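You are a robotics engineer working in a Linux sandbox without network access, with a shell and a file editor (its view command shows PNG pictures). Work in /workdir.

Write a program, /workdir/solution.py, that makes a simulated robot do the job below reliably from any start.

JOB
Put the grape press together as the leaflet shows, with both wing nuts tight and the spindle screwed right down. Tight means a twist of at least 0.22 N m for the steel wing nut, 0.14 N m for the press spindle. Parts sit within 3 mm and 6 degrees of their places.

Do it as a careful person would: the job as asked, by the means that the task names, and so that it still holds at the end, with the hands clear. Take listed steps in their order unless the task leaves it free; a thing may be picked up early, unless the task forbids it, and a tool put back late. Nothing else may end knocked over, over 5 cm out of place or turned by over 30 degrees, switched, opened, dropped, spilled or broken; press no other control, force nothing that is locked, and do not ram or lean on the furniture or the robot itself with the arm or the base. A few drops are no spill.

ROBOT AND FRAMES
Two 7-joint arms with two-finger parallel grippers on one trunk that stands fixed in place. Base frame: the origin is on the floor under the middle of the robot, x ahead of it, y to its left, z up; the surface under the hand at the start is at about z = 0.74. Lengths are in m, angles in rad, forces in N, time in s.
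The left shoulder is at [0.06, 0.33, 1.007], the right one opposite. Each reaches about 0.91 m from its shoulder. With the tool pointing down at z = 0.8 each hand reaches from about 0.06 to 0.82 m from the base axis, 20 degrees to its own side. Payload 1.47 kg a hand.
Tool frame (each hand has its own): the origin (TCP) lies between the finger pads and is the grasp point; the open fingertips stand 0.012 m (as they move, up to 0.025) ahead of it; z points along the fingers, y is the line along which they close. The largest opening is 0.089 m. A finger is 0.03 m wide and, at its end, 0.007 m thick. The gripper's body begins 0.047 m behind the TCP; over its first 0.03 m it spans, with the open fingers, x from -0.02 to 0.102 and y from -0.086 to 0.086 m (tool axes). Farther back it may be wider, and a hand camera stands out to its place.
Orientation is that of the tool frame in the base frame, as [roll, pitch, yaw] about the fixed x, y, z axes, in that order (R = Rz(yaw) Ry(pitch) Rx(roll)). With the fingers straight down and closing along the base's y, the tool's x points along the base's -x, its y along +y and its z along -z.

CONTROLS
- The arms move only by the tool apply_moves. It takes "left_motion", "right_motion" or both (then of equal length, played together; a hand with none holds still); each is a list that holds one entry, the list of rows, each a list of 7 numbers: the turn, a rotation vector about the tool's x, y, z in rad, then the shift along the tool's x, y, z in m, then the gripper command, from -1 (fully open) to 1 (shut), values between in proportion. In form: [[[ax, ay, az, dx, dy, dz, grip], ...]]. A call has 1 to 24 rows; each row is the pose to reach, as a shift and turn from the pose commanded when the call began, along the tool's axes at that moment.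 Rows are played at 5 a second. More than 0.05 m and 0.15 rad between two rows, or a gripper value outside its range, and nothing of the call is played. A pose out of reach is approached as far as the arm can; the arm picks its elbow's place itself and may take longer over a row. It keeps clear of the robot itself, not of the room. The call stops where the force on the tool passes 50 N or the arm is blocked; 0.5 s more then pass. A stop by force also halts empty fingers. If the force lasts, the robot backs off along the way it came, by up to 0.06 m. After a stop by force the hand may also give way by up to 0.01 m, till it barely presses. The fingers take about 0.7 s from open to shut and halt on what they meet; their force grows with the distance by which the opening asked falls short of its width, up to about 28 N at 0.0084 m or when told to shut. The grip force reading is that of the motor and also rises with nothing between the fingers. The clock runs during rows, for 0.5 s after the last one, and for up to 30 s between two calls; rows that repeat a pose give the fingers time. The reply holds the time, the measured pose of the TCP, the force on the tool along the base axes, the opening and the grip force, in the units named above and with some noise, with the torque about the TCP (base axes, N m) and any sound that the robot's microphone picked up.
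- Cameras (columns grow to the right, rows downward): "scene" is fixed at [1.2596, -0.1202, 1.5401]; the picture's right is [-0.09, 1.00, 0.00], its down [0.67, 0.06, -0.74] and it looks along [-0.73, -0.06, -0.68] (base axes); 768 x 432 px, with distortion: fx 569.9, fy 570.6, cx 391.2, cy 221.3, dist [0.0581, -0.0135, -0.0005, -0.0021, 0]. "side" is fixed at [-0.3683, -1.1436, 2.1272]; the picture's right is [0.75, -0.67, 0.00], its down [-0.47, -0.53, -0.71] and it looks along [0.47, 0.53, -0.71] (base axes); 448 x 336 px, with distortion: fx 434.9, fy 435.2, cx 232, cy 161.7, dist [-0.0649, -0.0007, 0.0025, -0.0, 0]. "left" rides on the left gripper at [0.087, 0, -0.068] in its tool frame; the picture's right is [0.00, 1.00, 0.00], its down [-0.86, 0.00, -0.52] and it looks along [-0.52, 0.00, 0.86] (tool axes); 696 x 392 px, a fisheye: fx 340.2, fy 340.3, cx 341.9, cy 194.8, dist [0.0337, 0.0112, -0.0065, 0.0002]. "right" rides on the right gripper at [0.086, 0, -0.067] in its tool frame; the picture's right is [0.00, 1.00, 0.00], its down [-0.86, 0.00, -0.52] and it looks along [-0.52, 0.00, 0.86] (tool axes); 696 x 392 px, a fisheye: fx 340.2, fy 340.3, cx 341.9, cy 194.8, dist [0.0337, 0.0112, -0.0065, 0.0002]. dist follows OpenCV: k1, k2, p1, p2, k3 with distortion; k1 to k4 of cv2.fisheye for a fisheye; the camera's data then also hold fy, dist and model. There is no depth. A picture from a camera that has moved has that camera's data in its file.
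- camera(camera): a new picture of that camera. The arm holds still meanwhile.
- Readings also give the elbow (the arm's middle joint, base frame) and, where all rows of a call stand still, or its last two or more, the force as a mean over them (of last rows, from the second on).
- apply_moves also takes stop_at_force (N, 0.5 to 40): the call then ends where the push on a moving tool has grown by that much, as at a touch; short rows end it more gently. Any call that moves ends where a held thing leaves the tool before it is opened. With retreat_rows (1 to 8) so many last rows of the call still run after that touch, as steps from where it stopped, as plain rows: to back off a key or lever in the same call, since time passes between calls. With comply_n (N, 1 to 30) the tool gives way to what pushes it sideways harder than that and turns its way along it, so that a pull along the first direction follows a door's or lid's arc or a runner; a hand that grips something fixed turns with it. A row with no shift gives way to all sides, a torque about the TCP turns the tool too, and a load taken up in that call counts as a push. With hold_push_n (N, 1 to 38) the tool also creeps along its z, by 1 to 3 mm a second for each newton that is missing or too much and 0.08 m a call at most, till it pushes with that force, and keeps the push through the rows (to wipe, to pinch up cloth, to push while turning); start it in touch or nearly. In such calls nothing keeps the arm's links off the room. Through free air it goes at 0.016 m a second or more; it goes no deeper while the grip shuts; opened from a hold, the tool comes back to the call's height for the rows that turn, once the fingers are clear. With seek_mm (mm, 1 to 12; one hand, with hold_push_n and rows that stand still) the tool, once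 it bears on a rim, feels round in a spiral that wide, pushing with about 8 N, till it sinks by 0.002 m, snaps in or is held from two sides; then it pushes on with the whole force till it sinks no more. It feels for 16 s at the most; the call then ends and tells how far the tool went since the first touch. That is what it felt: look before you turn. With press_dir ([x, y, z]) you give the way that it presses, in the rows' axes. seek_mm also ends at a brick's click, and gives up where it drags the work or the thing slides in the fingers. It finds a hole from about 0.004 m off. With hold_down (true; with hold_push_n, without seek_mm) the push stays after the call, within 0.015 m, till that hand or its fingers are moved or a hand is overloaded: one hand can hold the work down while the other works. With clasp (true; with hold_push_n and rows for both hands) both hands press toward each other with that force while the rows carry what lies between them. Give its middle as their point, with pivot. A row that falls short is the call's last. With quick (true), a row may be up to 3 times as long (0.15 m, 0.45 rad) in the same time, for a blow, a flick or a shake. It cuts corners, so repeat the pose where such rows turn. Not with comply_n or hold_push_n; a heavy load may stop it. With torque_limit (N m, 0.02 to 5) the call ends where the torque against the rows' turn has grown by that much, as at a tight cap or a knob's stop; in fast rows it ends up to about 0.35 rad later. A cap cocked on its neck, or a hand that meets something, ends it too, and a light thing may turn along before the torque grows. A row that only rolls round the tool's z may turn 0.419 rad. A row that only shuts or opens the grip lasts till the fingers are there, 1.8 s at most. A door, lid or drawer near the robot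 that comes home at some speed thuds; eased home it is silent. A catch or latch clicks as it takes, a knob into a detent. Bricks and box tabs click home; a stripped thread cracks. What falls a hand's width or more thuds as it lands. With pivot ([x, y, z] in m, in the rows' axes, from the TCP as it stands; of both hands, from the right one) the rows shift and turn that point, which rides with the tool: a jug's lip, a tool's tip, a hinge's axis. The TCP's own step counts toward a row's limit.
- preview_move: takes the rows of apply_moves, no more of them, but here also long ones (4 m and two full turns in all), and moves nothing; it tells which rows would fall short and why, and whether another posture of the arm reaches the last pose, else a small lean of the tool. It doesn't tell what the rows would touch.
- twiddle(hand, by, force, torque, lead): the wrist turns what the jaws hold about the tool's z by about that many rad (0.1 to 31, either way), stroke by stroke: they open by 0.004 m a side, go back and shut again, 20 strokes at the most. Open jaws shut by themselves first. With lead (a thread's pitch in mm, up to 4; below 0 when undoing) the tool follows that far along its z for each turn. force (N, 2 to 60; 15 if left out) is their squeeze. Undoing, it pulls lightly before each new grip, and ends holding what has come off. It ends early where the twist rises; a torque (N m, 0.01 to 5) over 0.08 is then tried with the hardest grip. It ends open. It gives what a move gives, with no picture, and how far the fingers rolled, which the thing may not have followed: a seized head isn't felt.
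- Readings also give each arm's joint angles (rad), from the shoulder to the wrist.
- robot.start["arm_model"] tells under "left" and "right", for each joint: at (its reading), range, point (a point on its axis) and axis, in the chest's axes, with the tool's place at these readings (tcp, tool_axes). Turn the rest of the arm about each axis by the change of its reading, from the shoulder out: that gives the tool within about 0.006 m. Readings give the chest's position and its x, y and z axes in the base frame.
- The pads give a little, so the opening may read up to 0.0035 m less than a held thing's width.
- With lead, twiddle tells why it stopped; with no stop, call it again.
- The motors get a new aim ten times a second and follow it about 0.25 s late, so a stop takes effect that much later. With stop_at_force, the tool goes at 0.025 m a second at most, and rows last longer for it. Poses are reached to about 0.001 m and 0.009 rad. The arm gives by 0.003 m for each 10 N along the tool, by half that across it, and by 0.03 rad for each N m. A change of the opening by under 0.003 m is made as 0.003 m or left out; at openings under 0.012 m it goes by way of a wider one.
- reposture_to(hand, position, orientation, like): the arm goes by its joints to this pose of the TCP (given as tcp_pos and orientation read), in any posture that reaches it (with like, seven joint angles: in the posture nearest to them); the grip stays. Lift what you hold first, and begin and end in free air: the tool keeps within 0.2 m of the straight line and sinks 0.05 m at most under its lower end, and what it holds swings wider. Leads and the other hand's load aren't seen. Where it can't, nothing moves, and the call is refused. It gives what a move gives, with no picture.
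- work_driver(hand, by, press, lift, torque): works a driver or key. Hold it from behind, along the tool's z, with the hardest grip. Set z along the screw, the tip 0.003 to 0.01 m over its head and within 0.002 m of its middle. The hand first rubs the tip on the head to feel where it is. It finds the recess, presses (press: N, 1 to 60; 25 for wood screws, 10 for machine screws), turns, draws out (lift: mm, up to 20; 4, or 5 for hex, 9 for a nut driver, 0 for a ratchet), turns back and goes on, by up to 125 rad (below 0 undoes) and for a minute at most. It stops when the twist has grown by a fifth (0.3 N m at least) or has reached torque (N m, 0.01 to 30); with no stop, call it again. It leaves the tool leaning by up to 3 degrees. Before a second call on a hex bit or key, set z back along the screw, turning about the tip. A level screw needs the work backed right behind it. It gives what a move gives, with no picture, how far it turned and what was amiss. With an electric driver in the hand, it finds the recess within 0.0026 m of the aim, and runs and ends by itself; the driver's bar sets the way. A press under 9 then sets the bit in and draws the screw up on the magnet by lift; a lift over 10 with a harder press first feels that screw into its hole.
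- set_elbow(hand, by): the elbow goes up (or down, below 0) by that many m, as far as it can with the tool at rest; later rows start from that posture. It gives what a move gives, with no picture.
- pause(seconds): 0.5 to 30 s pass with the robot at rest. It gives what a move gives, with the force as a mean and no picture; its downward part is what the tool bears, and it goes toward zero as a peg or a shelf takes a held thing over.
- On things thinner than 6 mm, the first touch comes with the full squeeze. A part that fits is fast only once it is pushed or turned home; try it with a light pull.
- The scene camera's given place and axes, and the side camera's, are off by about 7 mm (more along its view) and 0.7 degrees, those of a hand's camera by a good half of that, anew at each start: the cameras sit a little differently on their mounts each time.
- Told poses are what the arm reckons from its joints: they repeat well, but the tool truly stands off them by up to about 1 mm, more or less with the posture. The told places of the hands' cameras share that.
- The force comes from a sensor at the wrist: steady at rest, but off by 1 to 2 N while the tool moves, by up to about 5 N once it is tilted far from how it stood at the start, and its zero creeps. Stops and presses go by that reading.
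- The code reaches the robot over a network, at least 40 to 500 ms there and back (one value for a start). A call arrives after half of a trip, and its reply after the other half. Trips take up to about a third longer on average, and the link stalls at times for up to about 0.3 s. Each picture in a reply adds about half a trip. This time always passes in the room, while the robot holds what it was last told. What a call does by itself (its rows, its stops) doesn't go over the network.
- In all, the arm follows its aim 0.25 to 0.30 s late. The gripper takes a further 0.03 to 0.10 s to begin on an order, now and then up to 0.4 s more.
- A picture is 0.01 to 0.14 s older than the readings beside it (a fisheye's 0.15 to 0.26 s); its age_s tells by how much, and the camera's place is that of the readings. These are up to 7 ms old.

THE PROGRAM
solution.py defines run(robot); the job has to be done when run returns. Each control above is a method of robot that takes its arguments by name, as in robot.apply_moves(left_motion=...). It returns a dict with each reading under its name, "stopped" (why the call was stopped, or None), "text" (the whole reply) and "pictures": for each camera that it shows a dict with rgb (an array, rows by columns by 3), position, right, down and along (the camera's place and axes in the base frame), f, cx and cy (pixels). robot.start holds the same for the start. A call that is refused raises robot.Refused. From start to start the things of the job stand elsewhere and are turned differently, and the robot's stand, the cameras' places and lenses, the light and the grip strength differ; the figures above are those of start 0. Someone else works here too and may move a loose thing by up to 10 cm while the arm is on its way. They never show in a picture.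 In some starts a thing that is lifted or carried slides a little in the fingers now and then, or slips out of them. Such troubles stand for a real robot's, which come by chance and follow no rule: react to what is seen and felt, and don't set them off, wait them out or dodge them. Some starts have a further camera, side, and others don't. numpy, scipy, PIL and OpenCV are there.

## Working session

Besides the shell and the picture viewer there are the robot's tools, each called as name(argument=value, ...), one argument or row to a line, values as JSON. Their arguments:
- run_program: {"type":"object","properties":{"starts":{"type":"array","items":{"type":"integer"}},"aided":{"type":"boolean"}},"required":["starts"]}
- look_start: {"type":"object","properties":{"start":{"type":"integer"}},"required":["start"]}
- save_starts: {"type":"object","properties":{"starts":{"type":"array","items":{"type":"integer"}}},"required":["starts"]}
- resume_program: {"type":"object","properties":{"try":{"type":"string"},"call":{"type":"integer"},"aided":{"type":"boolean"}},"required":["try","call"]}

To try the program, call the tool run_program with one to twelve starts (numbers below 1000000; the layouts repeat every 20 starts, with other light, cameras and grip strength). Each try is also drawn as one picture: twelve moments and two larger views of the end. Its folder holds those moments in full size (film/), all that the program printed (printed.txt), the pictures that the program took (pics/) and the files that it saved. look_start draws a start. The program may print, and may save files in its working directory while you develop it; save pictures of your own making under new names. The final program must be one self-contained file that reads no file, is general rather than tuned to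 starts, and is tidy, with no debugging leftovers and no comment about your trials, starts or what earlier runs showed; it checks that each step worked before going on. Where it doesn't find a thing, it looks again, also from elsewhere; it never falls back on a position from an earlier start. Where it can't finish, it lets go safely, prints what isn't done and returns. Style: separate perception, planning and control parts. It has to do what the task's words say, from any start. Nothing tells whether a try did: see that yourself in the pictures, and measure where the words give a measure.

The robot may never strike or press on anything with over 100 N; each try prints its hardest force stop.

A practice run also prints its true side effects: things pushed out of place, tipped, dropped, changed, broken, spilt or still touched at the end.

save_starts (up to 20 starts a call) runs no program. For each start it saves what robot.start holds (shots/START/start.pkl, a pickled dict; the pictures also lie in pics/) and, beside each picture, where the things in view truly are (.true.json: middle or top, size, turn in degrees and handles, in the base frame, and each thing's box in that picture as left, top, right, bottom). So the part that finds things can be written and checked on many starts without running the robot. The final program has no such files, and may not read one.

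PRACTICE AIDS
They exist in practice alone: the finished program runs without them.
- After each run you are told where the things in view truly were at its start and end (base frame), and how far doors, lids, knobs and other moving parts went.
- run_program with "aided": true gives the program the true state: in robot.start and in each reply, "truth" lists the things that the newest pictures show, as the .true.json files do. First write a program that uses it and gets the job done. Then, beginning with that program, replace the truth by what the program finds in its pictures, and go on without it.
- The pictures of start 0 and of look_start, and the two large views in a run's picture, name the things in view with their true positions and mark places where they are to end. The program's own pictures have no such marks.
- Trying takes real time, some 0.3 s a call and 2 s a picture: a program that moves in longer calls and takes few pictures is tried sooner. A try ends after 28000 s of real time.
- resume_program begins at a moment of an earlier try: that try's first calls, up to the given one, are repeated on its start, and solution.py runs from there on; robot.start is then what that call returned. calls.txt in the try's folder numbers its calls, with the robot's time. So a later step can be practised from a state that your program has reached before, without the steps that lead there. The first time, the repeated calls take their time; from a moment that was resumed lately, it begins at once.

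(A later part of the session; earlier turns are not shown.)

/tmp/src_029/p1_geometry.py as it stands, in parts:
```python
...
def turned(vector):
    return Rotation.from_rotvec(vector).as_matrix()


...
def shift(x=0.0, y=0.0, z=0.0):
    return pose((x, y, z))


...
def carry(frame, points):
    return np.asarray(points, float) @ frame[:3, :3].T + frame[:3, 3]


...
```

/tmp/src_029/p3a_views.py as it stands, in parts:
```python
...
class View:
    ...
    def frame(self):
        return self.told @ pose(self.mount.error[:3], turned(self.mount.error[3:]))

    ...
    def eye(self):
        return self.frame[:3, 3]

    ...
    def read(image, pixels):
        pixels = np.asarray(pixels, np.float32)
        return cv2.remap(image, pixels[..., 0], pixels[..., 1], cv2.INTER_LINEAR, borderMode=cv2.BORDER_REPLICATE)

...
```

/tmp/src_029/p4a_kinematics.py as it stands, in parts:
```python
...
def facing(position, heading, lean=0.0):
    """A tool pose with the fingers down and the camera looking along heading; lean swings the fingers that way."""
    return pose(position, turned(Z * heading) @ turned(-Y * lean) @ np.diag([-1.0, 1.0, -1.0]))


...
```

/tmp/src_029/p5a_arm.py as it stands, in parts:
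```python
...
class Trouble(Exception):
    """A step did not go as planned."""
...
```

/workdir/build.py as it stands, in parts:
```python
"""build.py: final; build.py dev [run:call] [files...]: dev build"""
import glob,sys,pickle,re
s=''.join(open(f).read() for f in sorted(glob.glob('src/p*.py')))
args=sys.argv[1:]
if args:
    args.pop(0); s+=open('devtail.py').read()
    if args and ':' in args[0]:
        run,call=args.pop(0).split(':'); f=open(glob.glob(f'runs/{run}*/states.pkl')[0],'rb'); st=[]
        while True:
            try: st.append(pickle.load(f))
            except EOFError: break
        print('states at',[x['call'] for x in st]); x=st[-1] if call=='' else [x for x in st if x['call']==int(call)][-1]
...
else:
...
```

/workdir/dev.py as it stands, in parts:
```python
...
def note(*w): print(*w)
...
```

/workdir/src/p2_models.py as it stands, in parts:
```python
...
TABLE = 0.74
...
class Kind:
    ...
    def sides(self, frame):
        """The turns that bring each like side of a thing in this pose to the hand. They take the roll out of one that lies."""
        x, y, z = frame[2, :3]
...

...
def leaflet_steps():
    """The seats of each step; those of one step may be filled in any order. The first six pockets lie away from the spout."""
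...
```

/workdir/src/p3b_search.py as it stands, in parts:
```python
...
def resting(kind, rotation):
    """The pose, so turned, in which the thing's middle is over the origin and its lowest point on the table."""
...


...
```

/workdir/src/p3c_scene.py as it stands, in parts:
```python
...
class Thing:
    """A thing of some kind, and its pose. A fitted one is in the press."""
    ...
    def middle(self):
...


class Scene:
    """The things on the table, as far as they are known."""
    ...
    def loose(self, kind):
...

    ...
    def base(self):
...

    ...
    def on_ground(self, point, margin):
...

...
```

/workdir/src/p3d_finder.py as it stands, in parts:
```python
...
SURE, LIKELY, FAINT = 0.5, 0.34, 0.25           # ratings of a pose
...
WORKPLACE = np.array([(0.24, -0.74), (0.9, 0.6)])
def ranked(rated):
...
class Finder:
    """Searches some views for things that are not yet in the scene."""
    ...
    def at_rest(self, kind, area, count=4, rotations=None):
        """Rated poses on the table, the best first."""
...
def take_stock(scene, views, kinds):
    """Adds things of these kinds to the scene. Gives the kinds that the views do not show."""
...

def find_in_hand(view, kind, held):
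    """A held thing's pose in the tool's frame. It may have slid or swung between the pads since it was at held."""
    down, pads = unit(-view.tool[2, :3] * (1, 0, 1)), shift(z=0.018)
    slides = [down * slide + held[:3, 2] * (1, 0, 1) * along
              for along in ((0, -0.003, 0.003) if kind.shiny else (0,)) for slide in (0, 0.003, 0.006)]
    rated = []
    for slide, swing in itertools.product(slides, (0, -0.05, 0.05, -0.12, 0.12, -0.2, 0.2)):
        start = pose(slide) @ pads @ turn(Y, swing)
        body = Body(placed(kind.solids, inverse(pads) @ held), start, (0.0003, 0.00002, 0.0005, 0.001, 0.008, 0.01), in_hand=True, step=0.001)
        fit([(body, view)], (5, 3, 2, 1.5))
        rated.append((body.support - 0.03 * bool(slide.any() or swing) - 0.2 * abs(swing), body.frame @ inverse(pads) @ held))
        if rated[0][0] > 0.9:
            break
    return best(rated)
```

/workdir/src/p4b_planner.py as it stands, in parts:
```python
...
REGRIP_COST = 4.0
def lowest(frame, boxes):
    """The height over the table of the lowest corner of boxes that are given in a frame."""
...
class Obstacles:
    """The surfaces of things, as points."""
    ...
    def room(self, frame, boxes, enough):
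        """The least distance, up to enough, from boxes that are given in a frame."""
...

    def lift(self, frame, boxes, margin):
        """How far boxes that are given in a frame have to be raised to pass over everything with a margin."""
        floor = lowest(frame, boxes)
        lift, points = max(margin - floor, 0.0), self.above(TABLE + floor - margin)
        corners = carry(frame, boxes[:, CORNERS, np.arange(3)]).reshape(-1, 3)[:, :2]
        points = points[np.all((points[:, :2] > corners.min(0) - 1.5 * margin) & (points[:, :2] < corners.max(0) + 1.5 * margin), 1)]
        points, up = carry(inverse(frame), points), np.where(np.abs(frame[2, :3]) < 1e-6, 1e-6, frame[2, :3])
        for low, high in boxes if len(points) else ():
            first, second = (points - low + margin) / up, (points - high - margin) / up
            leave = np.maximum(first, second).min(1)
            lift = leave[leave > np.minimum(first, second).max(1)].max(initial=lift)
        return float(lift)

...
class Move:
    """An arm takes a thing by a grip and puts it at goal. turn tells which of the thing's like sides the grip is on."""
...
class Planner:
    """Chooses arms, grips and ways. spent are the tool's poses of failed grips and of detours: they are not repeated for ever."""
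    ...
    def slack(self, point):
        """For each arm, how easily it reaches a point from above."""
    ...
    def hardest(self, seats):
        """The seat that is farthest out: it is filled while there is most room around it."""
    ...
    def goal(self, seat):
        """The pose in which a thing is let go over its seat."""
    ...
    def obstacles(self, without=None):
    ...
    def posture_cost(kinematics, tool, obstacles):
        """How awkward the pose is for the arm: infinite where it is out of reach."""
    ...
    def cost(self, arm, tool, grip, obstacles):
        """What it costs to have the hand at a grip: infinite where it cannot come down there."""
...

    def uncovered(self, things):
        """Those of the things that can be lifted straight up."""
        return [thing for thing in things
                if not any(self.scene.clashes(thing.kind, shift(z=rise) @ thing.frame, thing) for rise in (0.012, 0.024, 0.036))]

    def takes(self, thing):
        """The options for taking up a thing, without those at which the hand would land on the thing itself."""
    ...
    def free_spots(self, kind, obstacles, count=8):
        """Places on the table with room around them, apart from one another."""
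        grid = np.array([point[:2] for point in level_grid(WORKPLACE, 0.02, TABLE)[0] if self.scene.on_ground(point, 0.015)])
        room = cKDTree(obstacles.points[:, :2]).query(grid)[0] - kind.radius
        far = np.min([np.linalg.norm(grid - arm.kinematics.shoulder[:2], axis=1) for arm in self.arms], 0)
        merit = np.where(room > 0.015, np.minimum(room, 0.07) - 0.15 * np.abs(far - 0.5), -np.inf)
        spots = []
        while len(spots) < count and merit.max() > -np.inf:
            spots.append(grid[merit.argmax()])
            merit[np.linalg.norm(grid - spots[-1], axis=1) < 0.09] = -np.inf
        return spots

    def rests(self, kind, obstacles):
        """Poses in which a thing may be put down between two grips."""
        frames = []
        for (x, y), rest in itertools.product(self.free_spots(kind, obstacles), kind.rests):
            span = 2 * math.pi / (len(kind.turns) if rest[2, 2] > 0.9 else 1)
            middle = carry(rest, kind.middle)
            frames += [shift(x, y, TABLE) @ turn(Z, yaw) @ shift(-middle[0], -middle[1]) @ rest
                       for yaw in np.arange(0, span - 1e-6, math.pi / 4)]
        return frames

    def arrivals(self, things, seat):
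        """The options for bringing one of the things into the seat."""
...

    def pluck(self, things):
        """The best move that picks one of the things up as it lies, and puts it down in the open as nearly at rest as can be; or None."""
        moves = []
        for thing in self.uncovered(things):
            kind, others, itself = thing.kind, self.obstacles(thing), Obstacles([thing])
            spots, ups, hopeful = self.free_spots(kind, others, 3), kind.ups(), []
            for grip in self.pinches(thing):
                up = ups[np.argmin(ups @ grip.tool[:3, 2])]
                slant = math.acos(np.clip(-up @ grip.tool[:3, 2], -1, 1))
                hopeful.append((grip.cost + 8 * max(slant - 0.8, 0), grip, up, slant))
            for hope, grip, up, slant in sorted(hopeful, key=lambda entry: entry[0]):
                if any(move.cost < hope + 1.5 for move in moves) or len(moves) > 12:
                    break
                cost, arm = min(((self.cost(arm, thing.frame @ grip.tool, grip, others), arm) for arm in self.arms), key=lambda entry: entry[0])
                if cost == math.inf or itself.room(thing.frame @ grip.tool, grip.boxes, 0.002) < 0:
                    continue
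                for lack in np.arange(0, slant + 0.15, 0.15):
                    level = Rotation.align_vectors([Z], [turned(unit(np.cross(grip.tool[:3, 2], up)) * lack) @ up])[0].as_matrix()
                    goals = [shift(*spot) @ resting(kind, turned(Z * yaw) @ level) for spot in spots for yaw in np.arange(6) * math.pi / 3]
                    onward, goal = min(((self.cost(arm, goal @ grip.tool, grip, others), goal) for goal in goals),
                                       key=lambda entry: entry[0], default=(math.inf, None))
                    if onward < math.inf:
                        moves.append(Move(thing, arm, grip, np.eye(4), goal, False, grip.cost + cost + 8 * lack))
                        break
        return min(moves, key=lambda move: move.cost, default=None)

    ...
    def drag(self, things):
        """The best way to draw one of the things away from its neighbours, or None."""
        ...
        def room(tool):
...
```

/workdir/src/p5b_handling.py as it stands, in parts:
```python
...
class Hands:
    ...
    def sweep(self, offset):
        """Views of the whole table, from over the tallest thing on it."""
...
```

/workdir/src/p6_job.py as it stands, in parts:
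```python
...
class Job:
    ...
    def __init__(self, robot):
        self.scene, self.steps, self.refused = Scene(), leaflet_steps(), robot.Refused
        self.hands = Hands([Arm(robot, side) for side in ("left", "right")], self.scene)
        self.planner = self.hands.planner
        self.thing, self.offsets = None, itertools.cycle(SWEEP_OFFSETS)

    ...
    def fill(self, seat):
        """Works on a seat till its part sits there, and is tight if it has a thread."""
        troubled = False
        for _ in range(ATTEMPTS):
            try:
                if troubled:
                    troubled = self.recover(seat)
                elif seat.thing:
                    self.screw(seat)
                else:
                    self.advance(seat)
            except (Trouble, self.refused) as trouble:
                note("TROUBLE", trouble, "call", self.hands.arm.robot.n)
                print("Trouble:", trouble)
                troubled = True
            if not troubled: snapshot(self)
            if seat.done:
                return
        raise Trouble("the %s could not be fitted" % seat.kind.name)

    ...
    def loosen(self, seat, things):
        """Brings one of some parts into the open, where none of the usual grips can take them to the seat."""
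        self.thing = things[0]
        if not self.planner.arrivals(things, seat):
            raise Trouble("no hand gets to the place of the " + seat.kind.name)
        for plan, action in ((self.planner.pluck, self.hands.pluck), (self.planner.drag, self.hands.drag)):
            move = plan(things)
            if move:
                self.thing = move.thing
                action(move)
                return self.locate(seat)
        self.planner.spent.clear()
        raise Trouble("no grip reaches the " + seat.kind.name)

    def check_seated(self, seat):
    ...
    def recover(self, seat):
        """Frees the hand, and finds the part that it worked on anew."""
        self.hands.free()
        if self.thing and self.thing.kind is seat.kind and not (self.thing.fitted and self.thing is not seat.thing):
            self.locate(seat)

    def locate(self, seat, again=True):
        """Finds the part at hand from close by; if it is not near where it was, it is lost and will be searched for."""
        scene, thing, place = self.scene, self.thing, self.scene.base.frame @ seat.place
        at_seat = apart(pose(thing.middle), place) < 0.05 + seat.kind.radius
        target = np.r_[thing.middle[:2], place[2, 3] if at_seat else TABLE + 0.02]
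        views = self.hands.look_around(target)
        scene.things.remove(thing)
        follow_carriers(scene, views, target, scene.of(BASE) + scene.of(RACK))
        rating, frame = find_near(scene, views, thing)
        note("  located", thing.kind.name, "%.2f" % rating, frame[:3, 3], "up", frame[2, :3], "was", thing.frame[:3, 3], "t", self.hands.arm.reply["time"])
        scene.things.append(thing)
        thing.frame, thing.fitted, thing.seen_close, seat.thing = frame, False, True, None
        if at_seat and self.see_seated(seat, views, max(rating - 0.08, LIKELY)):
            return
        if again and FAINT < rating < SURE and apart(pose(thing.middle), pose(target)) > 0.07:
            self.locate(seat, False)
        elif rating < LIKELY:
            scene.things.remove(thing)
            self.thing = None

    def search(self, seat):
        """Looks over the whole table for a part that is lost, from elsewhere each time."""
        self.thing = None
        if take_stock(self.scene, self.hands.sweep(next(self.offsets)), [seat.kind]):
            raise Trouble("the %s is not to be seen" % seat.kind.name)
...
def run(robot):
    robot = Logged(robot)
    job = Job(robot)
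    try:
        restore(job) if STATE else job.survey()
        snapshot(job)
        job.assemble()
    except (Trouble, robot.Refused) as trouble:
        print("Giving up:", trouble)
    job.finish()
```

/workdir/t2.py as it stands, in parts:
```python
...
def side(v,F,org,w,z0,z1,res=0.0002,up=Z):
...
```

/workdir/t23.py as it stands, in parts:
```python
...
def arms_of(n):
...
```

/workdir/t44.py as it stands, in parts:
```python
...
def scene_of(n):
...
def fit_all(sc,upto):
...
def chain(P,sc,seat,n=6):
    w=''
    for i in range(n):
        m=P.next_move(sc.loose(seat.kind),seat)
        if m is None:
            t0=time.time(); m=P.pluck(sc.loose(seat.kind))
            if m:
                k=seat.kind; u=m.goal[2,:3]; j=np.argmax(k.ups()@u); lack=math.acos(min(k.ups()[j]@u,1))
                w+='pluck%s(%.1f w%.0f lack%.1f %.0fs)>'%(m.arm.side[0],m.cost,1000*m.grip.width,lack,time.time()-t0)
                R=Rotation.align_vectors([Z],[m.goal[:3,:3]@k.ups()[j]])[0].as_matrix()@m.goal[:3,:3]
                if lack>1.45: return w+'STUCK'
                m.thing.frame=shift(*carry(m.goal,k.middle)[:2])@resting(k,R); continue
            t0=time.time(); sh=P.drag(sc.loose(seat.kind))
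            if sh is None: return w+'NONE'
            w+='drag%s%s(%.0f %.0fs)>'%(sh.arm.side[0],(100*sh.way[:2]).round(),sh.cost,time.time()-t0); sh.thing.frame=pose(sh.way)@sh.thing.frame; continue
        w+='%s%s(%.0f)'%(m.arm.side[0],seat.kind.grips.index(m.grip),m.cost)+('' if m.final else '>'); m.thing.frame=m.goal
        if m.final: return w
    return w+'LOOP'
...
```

```bash
cd /workdir; cat > t58.py <<'EOF'
"offline plans of all kinds from the layouts' own rests"
from t44 import *
for n in map(int,sys.argv[1:]):
    sc=scene_of(n); P=Planner(arms_of(n if os.path.exists(f'shots/{n}') else 0),sc); out=[]; t0=time.time()
    for step in leaflet_steps():
        todo=list(step)
        while todo:
            seat=P.hardest(todo); todo.remove(seat); w=chain(P,sc,seat); out.append(w)
            g=P.goal(seat); t=min(sc.loose(seat.kind),key=lambda t:np.linalg.norm(t.middle-carry(g,seat.kind.middle)))
            t.frame=sc.base.frame@seat.place; t.fitted=True
    print(n,'%.0fs'%(time.time()-t0),' '.join(out),flush=True)
EOF
(timeout 560 python3 t58.py 0 1 2 3 4 5 6 7 8 9 > /tmp/a.txt 2>&1 &) ; timeout 560 python3 t58.py 10 11 12 13 14 15 16 17 18 19 > /tmp/b.txt 2>&1; sleep 5; cat /tmp/a.txt /tmp/b.txt
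```

```text
0 34s l1(0) r0(0) r0(1) r0(1) r0(1) r2(1) r2(1) r1(1) r1(1) r0(1) r0(1) r0(1) r0(1) r0(1) r0(0) r1(1) r0(0) r7(10)>r4(6)>r0(0) r6(11)>r4(6)>r0(0) r11(10)>r0(3)
1 29s l1(1) r7(2) r1(2) r1(1) r0(2) r0(1) r0(2) r1(1) r0(1) r1(1) r0(1) l1(1) l1(2) l0(2) r1(1) r1(1) r0(0) r2(8)>l0(1) pluckr(2.6 w48 lack0.0 1s)>l7(10)>l4(6)>r0(0) r2(7)>r0(3)
2 29s r1(0) r0(0) r0(1) r0(1) r0(1) r2(1) r2(1) r1(1) r1(1) r0(1) r0(1) r0(1) r0(1) r0(1) r0(0) r2(1) r0(1) r6(10)>l4(6)>r0(0) r6(10)>l4(6)>r0(0) pluckr(2.4 w40 lack0.0 1s)>r0(3)
3 27s r0(0) r0(0) r0(1) r0(1) r2(1) r0(1) r2(1) r1(1) r0(1) r1(1) r0(1) r0(1) r0(1) l0(1) r0(0) r0(0) r0(2) r6(10)>l4(5)>r0(0) r7(10)>r4(6)>r0(0) r0(3)
4 25s r1(0) r0(0) r0(1) r0(1) r0(1) r2(1) r2(1) r1(1) r1(1) r0(1) r0(1) r0(1) r0(1) l0(6)>r0(1) r0(0) r0(0) r0(2) r2(6)>r0(0) r2(8)>r0(0) r3(7)>r0(3)
5 34s l3(1) r0(0) r0(1) r0(1) r0(2) r0(1) r2(1) r1(1) r0(1) l1(1) r0(1) r0(1) r0(1) l0(1) r0(0) r1(1) r0(0) r6(10)>l4(6)>l0(0) r7(11)>r4(6)>r0(0) r2(8)>l0(3)
6 33s l0(0) l0(0) l0(1) r0(1) r2(1) r0(1) r2(1) r1(1) r0(1) r1(1) r0(1) r0(1) r0(1) l0(1) r0(0) r0(0) l0(0) r8(11)>r4(6)>r0(0) r7(11)>r4(6)>r0(0) r12(10)>l0(3)
7 36s l0(0) r1(0) l1(1) r0(1) l0(1) r0(2) l0(2) r1(1) r1(1) l0(0) r0(1) r0(1) r0(1) l0(1) r0(0) r1(1) r0(2) r6(10)>r4(6)>r0(0) r9(11)>r4(6)>l0(0) r2(8)>l0(3)
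8 37s l0(0) l0(0) l0(1) r0(1) r2(1) r0(1) r2(1) r1(1) r0(1) l1(1) r0(1) r0(1) r0(1) l0(1) r0(0) r0(0) l0(0) r6(10)>r4(5)>r0(0) r6(10)>r4(5)>r0(0) r2(7)>r0(3)
9 34s l0(0) l0(0) l0(1) r0(1) l2(1) r0(1) r2(1) r1(1) r0(1) r1(1) r0(1) r2(1) r4(2) l0(1) r0(0) r0(0) l0(0) r7(10)>r4(6)>l0(0) r6(10)>r4(6)>r0(0) r3(7)>r0(3)
10 34s l1(0) r0(0) r0(1) r0(1) r2(1) r0(1) r2(1) r1(1) r0(1) r1(1) r0(1) r0(1) r0(1) r0(1) r0(0) r0(0) r0(0) r6(10)>l4(5)>r0(0) r13(11)>r4(6)>r0(0) r3(8)>r0(3)
11 30s r1(0) r0(0) r0(1) r0(1) r0(1) r2(1) r2(1) r1(1) r1(1) r0(1) r0(1) r0(1) r0(1) r0(1) r0(0) r0(0) r1(3) r6(10)>l4(6)>r0(0) r7(10)>r4(6)>r0(0) r2(7)>l0(3)
12 35s l0(0) l0(0) l0(1) r0(1) l2(1) r0(1) r2(1) r1(1) r0(1) r0(1) r1(1) r0(1) r0(1) l0(1) l0(0) r2(1) l0(1) r7(11)>r4(7)>l0(0) r7(10)>r4(6)>r0(0) r10(11)>r0(3)
13 29s l0(0) l0(0) l0(1) r0(1) r2(1) r0(1) r2(1) r1(1) r0(1) r1(1) r0(1) r0(1) r0(1) l0(1) r0(0) r0(0) l0(0) r4(5)>r0(0) r6(10)>r4(6)>r0(0) r6(10)>r0(5)
14 31s r0(0) r0(0) r0(1) r0(1) r0(1) r2(1) r2(1) r1(1) r1(1) r0(1) r0(1) r0(1) r0(1) l0(5)>r0(1) r0(0) r1(1) r0(0) r0(0) r13(13)>r4(6)>r0(0) pluckr(2.2 w41 lack0.0 1s)>l2(7)>r0(3)
15 32s l1(1) r7(2) r1(2) r1(1) r0(2) r0(1) r0(2) r1(1) r0(1) r1(1) r0(1) r1(1) l1(2) l0(1) r1(1) r0(0) r0(1) r8(12)>l4(7)>l0(1) r8(10)>r4(5)>r0(0) pluckr(2.3 w40 lack0.0 1s)>r10(9)>r0(3)
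16 35s l1(1) r0(0) r0(1) r0(1) r2(1) r0(1) r2(1) r1(1) r0(1) r1(1) l0(1) r0(1) r0(1) l0(1) r0(0) r0(0) r0(1) r6(10)>l4(6)>l0(0) r7(11)>r4(6)>r0(0) r10(10)>l0(3)
17 38s l0(0) l0(0) l0(1) r0(1) r2(1) r0(1) r2(1) r1(1) r0(1) r1(2) r0(1) r0(1) r0(1) l0(1) r0(0) r0(0) l0(0) r7(10)>r4(6)>r0(0) r19(11)>r4(6)>r0(0) r4(8)>r0(3)
18 28s l0(0) l1(1) r1(1) l0(1) r0(1) l0(2) r0(2) r1(1) l1(1) r0(0) r0(1) r0(1) r0(1) l0(1) r1(1) r0(0) l0(0) l4(7)>l0(0) r6(10)>l4(6)>r0(0) r2(7)>r0(3)
19 31s l0(0) l0(0) l0(1) r0(1) l2(1) r0(1) r2(1) r1(1) r0(1) r1(1) r0(1) r0(1) r0(1) l0(1) r0(0) r0(1) l0(0) r7(10)>r4(6)>r0(0) r9(11)>r4(6)>r0(0) r3(8)>r0(3)
```

```bash
cd /workdir; cat > t59.py <<'EOF'
from t48 import *
n=int(sys.argv[1]); kind=KINDS[sys.argv[2]]
sc=scene_of(n); seat=fit_all(sc,kind); P=Planner(arms_of(n if os.path.exists(f'shots/{n}') else 0),sc)
for t in sc.loose(kind):
    ob=P.obstacles(t); itself=Obstacles([t])
    print(t.middle.round(3),'up',t.frame[2,:3].round(2),'uncovered',len(P.uncovered([t])),{(a.side[0],t.kind.grips.index(g)):round(float(c),1) for (a,g),(c,l) in P.takes(t).items()})
    for gi,g in enumerate(kind.grips):
        for a in P.arms:
            for like in kind.sides(t.frame):
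                tool=t.frame@like@g.tool
                if tool[2,2]<-.5 and a.kinematics.slack(tool)>0 and lowest(tool,g.boxes)>0.0005:
                    b=g.boxes; f=ob.room(tool,b[[0,1,4,5]],.008); h=ob.room(tool,b[[2,3,6,7,*range(8,len(b))]],.02)
                    if f>0 and h>0: print(' ',gi,a.side,'fingers %.4f hand %.4f lift %.4f self %.4f posture %.1f'%(f,h,ob.lift(tool,b,.0002),itself.room(tool,b,.01),P.posture_cost(a.kinematics,tool,ob)))
EOF
for a in "2 spindle" "14 spindle" "15 spindle"; do echo == $a; python3 t59.py $a; done; python3 t59.py 1 "wing nut"; grep -n "take spindle\|shove" runs/028_start102/notes.txt runs/025_start14/notes.txt runs/025_start15/notes.txt | cut -c1-200
```

```text
== 2 spindle
[ 0.605 -0.554  0.752] up [-0.34 -0.93  0.15] uncovered 1 {}
== 14 spindle
[ 0.752 -0.618  0.75 ] up [-0.05  1.   -0.02] uncovered 1 {}
== 15 spindle
[ 0.579 -0.514  0.751] up [ 0.3  -0.95  0.08] uncovered 1 {}
  12 right fingers 0.0004 hand 0.0031 lift 0.0000 self 0.0046 posture 0.1
  13 right fingers 0.0004 hand 0.0031 lift 0.0000 self 0.0046 posture inf
[ 0.811 -0.368  0.748] up [-0.  1.  0.] uncovered 1 {}
[ 0.666 -0.267  0.753] up [0. 0. 1.] uncovered 1 {('r', 2): 1.1}
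  2 right fingers 0.0060 hand 0.0087 lift 0.0000 self 0.0046 posture 0.4
  3 right fingers 0.0060 hand 0.0087 lift 0.0000 self 0.0046 posture inf
runs/028_start102/notes.txt:191:  shove wing nut [-0.046 -0.019  0.   ] gap -0.0008
runs/028_start102/notes.txt:231:  shove spindle [-0.019  0.046  0.   ] gap -0.0002
runs/028_start102/notes.txt:234:  take spindle right grip 2 cost 8.5 rating 0.54 moved [0. 0. 0.] t 1551.8 j3 0.1 call 607
runs/028_start102/notes.txt:240:  take spindle right grip 2 cost 7.9 rating 0.52 moved [0. 0. 0.] t 1605.5 j3 -0.0 call 623
runs/028_start102/notes.txt:246:  take spindle right grip 2 cost 7.9 rating 0.51 moved [0. 0. 0.] t 1656.0 j3 -0.1 call 639
runs/028_start102/notes.txt:252:  take spindle left grip 0 cost 3.8 rating 0.48 moved [0. 0. 0.] t 1711.4 j3 2.1 call 658
runs/025_start14/notes.txt:211:  shove spindle [-0.074 -0.031  0.   ] gap -0.0003
runs/025_start14/notes.txt:213:  take spindle right grip False cost 6.3 rating 0.59 moved [-0.927  2.129  0.   ] t 1168.7 j3 -0.3 call 542
runs/025_start14/notes.txt:219:  take spindle left grip 0 cost 1.9 rating 0.49 moved [-2.418  2.998 -0.   ] t 1196.8 j3 1.9 call 556
runs/025_start15/notes.txt:236:  take spindle right grip False cost 9.4 rating 0.56 moved [ 2.154  0.668 -0.   ] t 1407.5 j3 0.3 call 609
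runs/025_start15/notes.txt:242:  take spindle left grip 0 cost 2.6 rating 0.48 moved [1.356 0.63  0.   ] t 1437.3 j3 2.0 call 622
```

```bash
cd /workdir; cat skip.py; timeout 280 python3 t45.py 6 yoke > /tmp/a.txt 2>&1 & cd /workdir; timeout 280 python3 t45.py 5 hoop plate > /tmp/b.txt 2>&1; wait; cat /tmp/a.txt /tmp/b.txt
```

```text
_all_steps = leaflet_steps
def leaflet_steps():
    s = _all_steps(); return [s[4], s[5], s[7]]
yoke 0 1s l0(0) | r0(0) | r0(0) | r0(0) | r0(0) | r0(1)
yoke 1 30s pluckr(5.2 w25 lack0.4 1s)>pluckl(0.8 w35 lack0.0 1s)>pluckl(1.4 w35 lack0.0 1s)>pluckl(1.4 w35 lack0.0 1s)>pluckl(1.4 w35 lack0.0 1s)>LOOP[n2 at [ 0.41 -0.24] az 1 room 46 takes 0] | pluckl(5.9 w25 lack0.4 1s)>pluckl(0.5 w35 lack0.0 1s)>pluckl(1.4 w35 lack0.0 1s)>pluckl(1.4 w35 lack0.0 1s)>pluckl(1.4 w35 lack0.0 1s)>LOOP[n10 at [ 0.42 -0.1 ] az 132 room 37 takes 0] | pluckl(5.4 w25 lack0.4 1s)>pluckl(1.4 w35 lack0.0 1s)>pluckl(1.4 w35 lack0.0 1s)>pluckl(1.4 w35 lack0.0 1s)>pluckl(1.4 w35 lack0.0 1s)>LOOP[n15 at [ 0.45 -0.09] az 63 room 17 takes 0] | pluckl(4.9 w26 lack0.1 1s)>pluckl(1.4 w35 lack0.0 1s)>pluckl(1.4 w35 lack0.0 1s)>pluckl(1.4 w35 lack0.0 1s)>pluckl(1.4 w35 lack0.0 1s)>LOOP[n16 at [ 0.34 -0.14] az -139 room 64 takes 0] | pluckr(5.3 w25 lack0.4 1s)>l0(4)>r0(0) | pluckr(6.2 w27 lack0.4 1s)>l0(0)
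yoke 2 23s pluckr(14.4 w34 lack1.3 1s)>pluckl(1.4 w35 lack0.0 1s)>pluckl(1.4 w35 lack0.0 1s)>pluckl(1.4 w35 lack0.0 1s)>pluckl(1.4 w35 lack0.0 1s)>LOOP[n14 at [ 0.48 -0.23] az 180 room 10 takes 0] | pluckl(14.8 w35 lack1.3 1s)>pluckl(1.2 w35 lack0.0 1s)>pluckl(1.4 w35 lack0.0 1s)>pluckl(1.4 w35 lack0.0 1s)>pluckl(1.4 w35 lack0.0 1s)>LOOP[n3 at [ 0.34 -0.23] az -180 room 45 takes 0] | pluckr(14.7 w34 lack1.3 1s)>l0(0) | pluckl(14.7 w23 lack1.3 1s)>l0(0) | pluckl(14.4 w33 lack1.3 1s)>pluckl(1.2 w36 lack0.0 1s)>pluckl(1.4 w35 lack0.0 1s)>pluckl(1.4 w35 lack0.0 1s)>pluckl(1.4 w35 lack0.0 1s)>LOOP[n15 at [ 0.5 -0.1] az -151 room 29 takes 0] | pluckl(14.6 w34 lack1.3 1s)>l0(0)
hoop 0 1s l0(1) | l0(1) | l0(1) | r0(1) | l0(1)
hoop 1 19s pluckr(15.9 w4 lack1.5 3s)>STUCK[n1 at [0.73 0.11] az -120 room 5 takes 0] | pluckr(14.9 w4 lack1.5 3s)>STUCK[n15 at [0.69 0.18] az -97 room 16 takes 0] | pluckl(14.8 w4 lack1.3 3s)>l0(1) | pluckl(14.1 w5 lack1.3 3s)>l0(1) | pluckl(15.0 w4 lack1.3 3s)>l0(1)
hoop 2 18s pluckr(3.9 w17 lack0.0 3s)>r0(1) | pluckr(3.2 w17 lack0.0 3s)>l0(1) | pluckl(3.1 w16 lack0.0 3s)>l0(1) | pluckl(3.2 w17 lack0.0 3s)>r0(1) | pluckr(4.8 w18 lack0.0 3s)>r0(1)
plate 0 5s l1(0) | l0(0) | l0(0) | l1(1) | l1(0)
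plate 1 34s pluckl(9.7 w14 lack0.7 3s)>l0(0) | pluckl(7.0 w13 lack0.6 3s)>l0(0) | pluckl(7.2 w13 lack0.6 3s)>l0(0) | pluckl(7.6 w13 lack0.6 3s)>r0(0) | pluckl(7.2 w13 lack0.6 3s)>r1(0)
```

```bash
cd /workdir; cp -r src /tmp/src_030; python3 - <<'EOF'
import re
p='src/p4b_planner.py'; s=open(p).read()
s=s.replace('''        room = cKDTree(obstacles.points[:, :2]).query(grid)[0] - kind.radius
''','''        room = cKDTree(obstacles.points[:, :2]).query(grid)[0] - min(kind.radius, 0.06)
''')
s=s.replace('''                       for yaw in np.arange(0, span - 1e-6, math.pi / 4)]
        return frames
''','''                       for yaw in np.arange(0, span - 1e-6, math.pi / 4)]
        return [frame for frame in frames if obstacles.clear_of(kind, frame)]
''')
s=s.replace('''    def lift(self, frame, boxes, margin):''','''    def clear_of(self, kind, frame):
        return self.room(frame, kind.bounds[None], 0.013) > 0.012

    def lift(self, frame, boxes, margin):''')
s=s.replace('''                    onward, goal = min(((self.cost(arm, goal @ grip.tool, grip, others), goal) for goal in goals),
''','''                    onward, goal = min(((self.cost(arm, goal @ grip.tool, grip, others), goal) for goal in goals if others.clear_of(kind, goal)),
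''')
open(p,'w').write(s)
p='src/p6_job.py'; s=open(p).read()
s=s.replace('''        self.scene, self.steps, self.refused = Scene(), leaflet_steps(), robot.Refused
''','''        self.scene, self.steps = Scene(), leaflet_steps()
        self.troubles = Trouble, robot.Refused, ArithmeticError, LookupError, ValueError, cv2.error
''')
s=s.replace("except (Trouble, self.refused) as trouble:","except self.troubles as trouble:")
s=s.replace("except (Trouble, robot.Refused) as trouble:","except job.troubles as trouble:")
s=s.replace('''                note("TROUBLE", trouble, "call", self.hands.arm.robot.n)
''','''                note("TROUBLE", trouble, "call", self.hands.arm.robot.n, "" if isinstance(trouble, Trouble) else __import__("traceback").format_exc())
''')
s=s.replace('''        if self.thing and self.thing.kind is seat.kind and not (self.thing.fitted and self.thing is not seat.thing):
''','''        if self.thing in self.scene.loose(seat.kind) or self.thing is seat.thing is not None:
''')
s=s.replace('''        self.thing = None
        if take_stock(self.scene, self.hands.sweep(next(self.offsets)), [seat.kind]):
            raise Trouble("the %s is not to be seen" % seat.kind.name)
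        self.thing = self.scene.things[-1]
        self.locate(seat)
''','''        for frame in find_lost(self.scene, self.hands.sweep(next(self.offsets)), seat.kind):
            self.thing = Thing(seat.kind, frame)
            self.scene.things.append(self.thing)
            self.locate(seat)
            if self.thing:
                return
        raise Trouble("the %s is not to be seen" % seat.kind.name)
''')
open(p,'w').write(s)
p='src/p3d_finder.py'; s=open(p).read()
s=s.replace('''def find_in_hand(view, kind, held):''','''def find_lost(scene, views, kind):
    """Poses at which a lost thing may be, the likeliest first. The table's far parts count less: their edges mislead."""
    rated = [(rating * (1 if scene.on_ground(carry(frame, kind.middle), -0.06) else 0.7), frame)
             for rating, frame in Finder(scene, views).at_rest(kind, WORKPLACE, 6)]
    return [frame for rating, frame in ranked(rated)[:3] if rating > 0.8 * FAINT]


def find_in_hand(view, kind, held):''')
open(p,'w').write(s)
EOF
python3 build.py dev; timeout 280 python3 t45.py 6 yoke > /tmp/a.txt 2>&1 & cd /workdir; timeout 280 python3 t58.py 1 4 14 15 > /tmp/b.txt 2>&1; wait; cat /tmp/a.txt /tmp/b.txt; head -20 t23.py; head -30 dev.py
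```

```text
2333 lines
yoke 0 1s l0(0) | r0(0) | r0(0) | r0(0) | r0(0) | r0(1)
yoke 1 25s pluckr(5.2 w25 lack0.4 2s)>pluckl(0.8 w35 lack0.0 1s)>pluckl(1.4 w35 lack0.0 1s)>pluckl(1.4 w35 lack0.0 1s)>pluckl(1.4 w35 lack0.0 1s)>LOOP[n2 at [ 0.41 -0.24] az 1 room 46 takes 0] | pluckl(5.9 w25 lack0.4 2s)>l0(4)>r0(0) | pluckl(5.4 w25 lack0.4 2s)>pluckl(1.4 w35 lack0.0 1s)>pluckl(1.4 w35 lack0.0 1s)>pluckl(1.4 w35 lack0.0 1s)>pluckl(1.4 w35 lack0.0 1s)>LOOP[n15 at [ 0.45 -0.09] az 63 room 17 takes 0] | pluckl(4.9 w26 lack0.1 2s)>l0(4)>r0(0) | pluckr(5.3 w25 lack0.4 2s)>l0(4)>r0(0) | pluckr(6.2 w27 lack0.4 2s)>l0(0)
yoke 2 26s pluckr(14.4 w34 lack1.3 1s)>pluckl(1.4 w35 lack0.0 1s)>pluckl(1.4 w35 lack0.0 1s)>pluckl(1.4 w35 lack0.0 1s)>pluckl(1.4 w35 lack0.0 1s)>LOOP[n14 at [ 0.48 -0.23] az 180 room 10 takes 0] | pluckl(14.8 w35 lack1.3 1s)>l0(4)>r0(0) | pluckr(14.7 w34 lack1.3 1s)>l0(0) | pluckl(14.7 w23 lack1.3 1s)>l0(0) | pluckr(14.3 w35 lack1.3 1s)>dragr[-2.  5.](-1 11s)>r0(0) | pluckl(14.6 w34 lack1.3 1s)>l0(0)
1 30s l1(1) r7(2) r1(2) r1(1) r0(2) r0(1) r0(2) r1(1) r0(1) r1(1) r0(1) l1(1) l1(2) l0(2) r1(1) r1(1) r0(0) r2(8)>l0(1) pluckr(2.6 w48 lack0.0 1s)>l7(10)>l4(6)>r0(0) r2(7)>r0(3)
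4 25s r1(0) r0(0) r0(1) r0(1) r0(1) r2(1) r2(1) r1(1) r1(1) r0(1) r0(1) r0(1) r0(1) l0(6)>r0(1) r0(0) r0(0) r0(2) r2(6)>r0(0) r2(8)>r0(0) r3(7)>r0(3)
14 32s r0(0) r0(0) r0(1) r0(1) r0(1) r2(1) r2(1) r1(1) r1(1) r0(1) r0(1) r0(1) r0(1) l0(5)>r0(1) r0(0) r1(1) r0(0) r0(0) r13(13)>r4(6)>r0(0) pluckr(2.2 w41 lack0.0 1s)>l2(7)>r0(3)
15 34s l1(1) r7(2) r1(2) r1(1) r0(2) r0(1) r0(2) r1(1) r0(1) r1(1) r0(1) r1(1) l1(2) l0(1) r1(1) r0(0) r0(1) r8(12)>l4(7)>l0(1) r8(10)>r4(5)>r0(0) pluckr(2.3 w40 lack0.0 1s)>r10(9)>r0(3)
from dev import *
class A: pass
def arms_of(n):
    st=pickle.load(open(f'shots/{n}/start.pkl','rb')); out=[]
    for side in ('left','right'):
        a=A(); a.side=side; a.kinematics=Kinematics(st['arm_model'][side],pose(st['chest position'],np.array(st['chest axes']).T)); out.append(a)
    return out
if __name__=='__main__':
  for n in map(int,sys.argv[1:]):
    sc=loadscene(n); t0=time.time()
    for r in sc.of(FULL_RACK): r.kind=RACK; sc.things+=[Thing(STAVE,r.frame@s) for s in SLOTS]
    sc.note_ground(); arms=arms_of(n); P=Planner(arms,sc); B=sc.base.frame; out=[]
    for step in leaflet_steps():
        step.sort(key=lambda s:max(a.kinematics.slack(facing((B@s.place)[:3,3],0)) for a in arms))
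        for seat in step:
            w=''
            for i in range(6):
                m=P.next_move(sc.loose(seat.kind),B@shift(z=seat.drop)@seat.place,seat.grips)
                if m is None:
                    t1=time.time(); sh=P.shove(sc.loose(seat.kind))
"""dev helpers: loads the src parts into this namespace"""
import glob, json, pickle, os, sys, time
from PIL import Image, ImageDraw
for _f in sorted(glob.glob('/workdir/src/p*.py')):
    exec(compile(open(_f).read(), _f, 'exec'))
def note(*w): print(*w)
np.set_printoptions(precision=4, suppress=True, linewidth=160)
def br(a,g=0.7): return (255*(np.asarray(a)/255.)**g).astype(np.uint8)
def sheet(ims,cols,path='v/a.png'):
    ims=[Image.fromarray(i) if isinstance(i,np.ndarray) else i for i in ims]
    w=max(i.width for i in ims);h=max(i.height for i in ims)
    W=Image.new('RGB',(w*cols,h*((len(ims)+cols-1)//cols)))
    for k,i in enumerate(ims): W.paste(i,((k%cols)*w,(k//cols)*h))
    W.save(path)
def picture(path):
    path=path.replace('.png','').replace('.json','')
    d=json.load(open(path+'.json')); d['rgb']=np.array(Image.open(path+'.png').convert('RGB')); return d
def draw(view,bodies,k=3,size=None,g=0.7,pad=12,dots=True):
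    uv=[view.project(carry(b.seen_frame(view),b.outline(view)[0])) for b in bodies]
    allp=np.concatenate(uv)
    if len(allp)==0: allp=np.array([[0,0],[695,391]])
    lo=(allp.min(0)-pad).astype(int); hi=(allp.max(0)+pad).astype(int)
    if size:
        c=(lo+hi)/2; h=int(max(hi-lo)/2); lo=(c-h).astype(int); hi=lo+2*h; k=size/(2*h)
    im=Image.fromarray(br(view.rgb,g)).crop((*lo,*hi)); im=im.resize((int(round(im.width*k)),int(round(im.height*k))),Image.BICUBIC); d=ImageDraw.Draw(im)
    if dots:
      for i,p in enumerate(uv):
        for u,v in (p-lo+0.5)*k: d.rectangle((u-0.5,v-0.5,u+0.5,v+0.5),fill=[(0,255,0),(0,255,255),(255,255,0),(255,0,255)][i%4])
    return im
def energy(solids,frames_views,step=0.0015):
```

```bash
cd /workdir; python3 - <<'EOF'
p='src/p4b_planner.py'; s=open(p).read()
s=s.replace('''    def pluck(self, things):
        """The best move that picks one of the things up as it lies, and puts it down in the open as nearly at rest as can be; or None."""
        moves = []
        for thing in self.uncovered(things):
            kind, others, itself = thing.kind, self.obstacles(thing), Obstacles([thing])
            spots, ups, hopeful = self.free_spots(kind, others, 3), kind.ups(), []
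''','''    def pluck(self, things, takers):
        """The best move that picks one of the things up as it lies, and puts it down in the open as nearly at rest as can be; or None.

        takers are the arms that are to go on from there.
        """
        moves = []
        for thing in self.uncovered(things):
            kind, others, itself = thing.kind, self.obstacles(thing), Obstacles([thing])
            spots, ups, hopeful = self.free_spots(kind, others), kind.ups(), []
            lacks = [max(0.05 - max(arm.kinematics.slack(facing((*spot, TABLE + 0.1), 0)) for arm in takers), 0) for spot in spots]
''')
s=s.replace('''                    goals = [shift(*spot) @ resting(kind, turned(Z * yaw) @ level) for spot in spots for yaw in np.arange(6) * math.pi / 3]
                    onward, goal = min(((self.cost(arm, goal @ grip.tool, grip, others), goal) for goal in goals if others.clear_of(kind, goal)),
                                       key=lambda entry: entry[0], default=(math.inf, None))
                    if onward < math.inf:
                        moves.append(Move(thing, arm, grip, np.eye(4), goal, False, grip.cost + cost + 8 * lack))
                        break
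''','''                    goal = self.put_down(arm, kind, grip, level, spots, others)
                    if goal is not None:
                        moves.append(Move(thing, arm, grip, np.eye(4), goal, False, grip.cost + cost + 8 * lack))
                        break
''')
s=s.replace('''            spots, ups, hopeful = self.free_spots(kind, others), kind.ups(), []
            lacks = [max(0.05 - max(arm.kinematics.slack(facing((*spot, TABLE + 0.1), 0)) for arm in takers), 0) for spot in spots]
''','''            spots, ups, hopeful = self.free_spots(kind, others), kind.ups(), []
            spots.sort(key=lambda spot: max(arm.kinematics.slack(facing((*spot, TABLE + 0.1), 0)) for arm in takers) < 0.05)
''')
s=s.replace('''    def pluck(self, things, takers):''','''    def put_down(self, arm, kind, grip, level, spots, obstacles):
        """The best pose, at the first of the spots that has one, for putting down a thing that is tipped by level; or None."""
        for spot in spots:
            goals = [shift(*spot) @ resting(kind, turned(Z * yaw) @ level) for yaw in np.arange(8) * math.pi / 4]
            costs = [self.cost(arm, goal @ grip.tool, grip, obstacles) if obstacles.clear_of(kind, goal) else math.inf for goal in goals]
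            if min(costs) < REGRIP_COST:
                return goals[int(np.argmin(costs))]
        return None

    def pluck(self, things, takers):''')
open(p,'w').write(s)
p='src/p6_job.py'; s=open(p).read()
s=s.replace('''        self.thing = things[0]
        if not self.planner.arrivals(things, seat):
            raise Trouble("no hand gets to the place of the " + seat.kind.name)
        for plan, action in ((self.planner.pluck, self.hands.pluck), (self.planner.drag, self.hands.drag)):
            move = plan(things)
            if move:
                self.thing = move.thing
                action(move)
                return self.locate(seat)
        self.planner.spent.clear()
        raise Trouble("no grip reaches the " + seat.kind.name)
''','''        self.thing, takers = things[0], [arm for arm, _ in self.planner.arrivals(things, seat)]
        if not takers:
            raise Trouble("no hand gets to the place of the " + seat.kind.name)
        move = self.planner.pluck(things, takers) or self.planner.drag(things)
        if not move:
            self.planner.spent.clear()
            raise Trouble("no grip reaches the " + seat.kind.name)
        self.thing = move.thing
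        (self.hands.drag if isinstance(move, Drag) else self.hands.pluck)(move)
        self.locate(seat)
''')
open(p,'w').write(s)
s=open('t44.py').read().replace("P.pluck(sc.loose(seat.kind))","P.pluck(sc.loose(seat.kind),[a for a,_ in P.arrivals(sc.loose(seat.kind),seat)])"); open('t44.py','w').write(s)
EOF
timeout 400 python3 t45.py 6 yoke > /tmp/a.txt 2>&1 & cd /workdir; timeout 400 python3 t58.py 1 2 14 15 > /tmp/b.txt 2>&1; wait; cat /tmp/a.txt /tmp/b.txt
```

```text
yoke 0 1s l0(0) | r0(0) | r0(0) | r0(0) | r0(0) | r0(1)
yoke 1 20s pluckr(5.2 w25 lack0.4 2s)>pluckl(0.8 w35 lack0.0 1s)>pluckl(1.4 w35 lack0.0 1s)>pluckl(1.4 w35 lack0.0 1s)>pluckl(1.4 w35 lack0.0 1s)>LOOP[n2 at [ 0.41 -0.24] az 1 room 46 takes 0] | pluckl(5.9 w25 lack0.4 2s)>l0(4)>r0(0) | pluckr(5.0 w26 lack0.1 1s)>pluckr(2.5 w35 lack0.0 1s)>r0(0) | pluckl(4.9 w26 lack0.1 2s)>r0(0) | pluckr(5.3 w25 lack0.4 2s)>l0(4)>r0(0) | pluckr(3.8 w27 lack0.1 1s)>l0(0)
yoke 2 23s pluckr(14.4 w34 lack1.3 1s)>r0(0) | pluckl(14.8 w35 lack1.3 1s)>r0(0) | pluckr(14.7 w34 lack1.3 2s)>l0(0) | pluckl(14.7 w23 lack1.3 2s)>l0(0) | pluckr(14.3 w35 lack1.3 2s)>dragr[-2.  5.](-1 11s)>r0(0) | pluckl(14.6 w34 lack1.3 2s)>l0(0)
1 30s l1(1) r7(2) r1(2) r1(1) r0(2) r0(1) r0(2) r1(1) r0(1) r1(1) r0(1) l1(1) l1(2) l0(2) r1(1) r1(1) r0(0) r2(8)>l0(1) pluckr(2.6 w48 lack0.0 1s)>r7(10)>r4(6)>r0(0) r2(7)>r0(3)
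2 35s r1(0) r0(0) r0(1) r0(1) r0(1) r2(1) r2(1) r1(1) r1(1) r0(1) r0(1) r0(1) r0(1) r0(1) r0(0) r2(1) r0(1) r6(10)>l4(6)>r0(0) r6(10)>l4(6)>r0(0) pluckr(2.4 w40 lack0.0 1s)>l2(7)>r0(3)
14 27s r0(0) r0(0) r0(1) r0(1) r0(1) r2(1) r2(1) r1(1) r1(1) r0(1) r0(1) r0(1) r0(1) l0(5)>r0(1) r0(0) r1(1) r0(0) r0(0) r13(13)>r4(6)>r0(0) pluckr(2.2 w41 lack0.0 1s)>r0(3)
15 31s l1(1) r7(2) r1(2) r1(1) r0(2) r0(1) r0(2) r1(1) r0(1) r1(1) r0(1) r1(1) l1(2) l0(1) r1(1) r0(0) r0(1) r8(12)>l4(7)>l0(1) r8(10)>r4(5)>r0(0) pluckr(2.3 w40 lack0.0 1s)>l0(4)
```

```bash
cd /workdir; python3 build.py dev; (timeout 500 python3 dry.py 1 2>&1 | tail -5) & (cd /workdir; timeout 500 python3 dry.py 2 2>&1 | tail -5); wait; tail -12 /tmp/dry1/notes.txt | cut -c1-160; python3 -m pyflakes solution.py 2>&1 | head
```

```text
2343 lines
The press is put together.
sim 756.199999999999 cpu 44.99854278564453
The press is put together.
sim 810.2999999999989 cpu 48.70074987411499
    stroke h 0.0110 w 0.0140 [0. 0. 0.] [0. 0. 0.] j7 1.25 True
    stroke h 0.0106 w 0.0140 [0. 0. 0.] [0. 0. 0.] j7 1.25 True
    stroke h 0.0094 w 0.0140 [0. 0. 0.] [0. 0. 0.] j7 1.25 True
    stroke h 0.0081 w 0.0140 [0. 0. 0.] [0. 0. 0.] j7 1.25 True
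    stroke h 0.0069 w 0.0140 [0. 0. 0.] [0. 0. 0.] j7 1.25 True
  [475] apply_moves torque 
    stroke h 0.0056 w 0.0140 [0. 0. 0.] [0. 0. 0.] j7 0.86 False
      twist 0.14 j7 0.86 w 0.0140
      twist 0.18 j7 0.89 w 0.0140
      twist 0.22 j7 0.92 w 0.0140
    seated? 0.90 [0. 0. 0.] [0. 0. 0.]
END cpu 45 s, rss 123 MB
python3.13: No module named pyflakes
```

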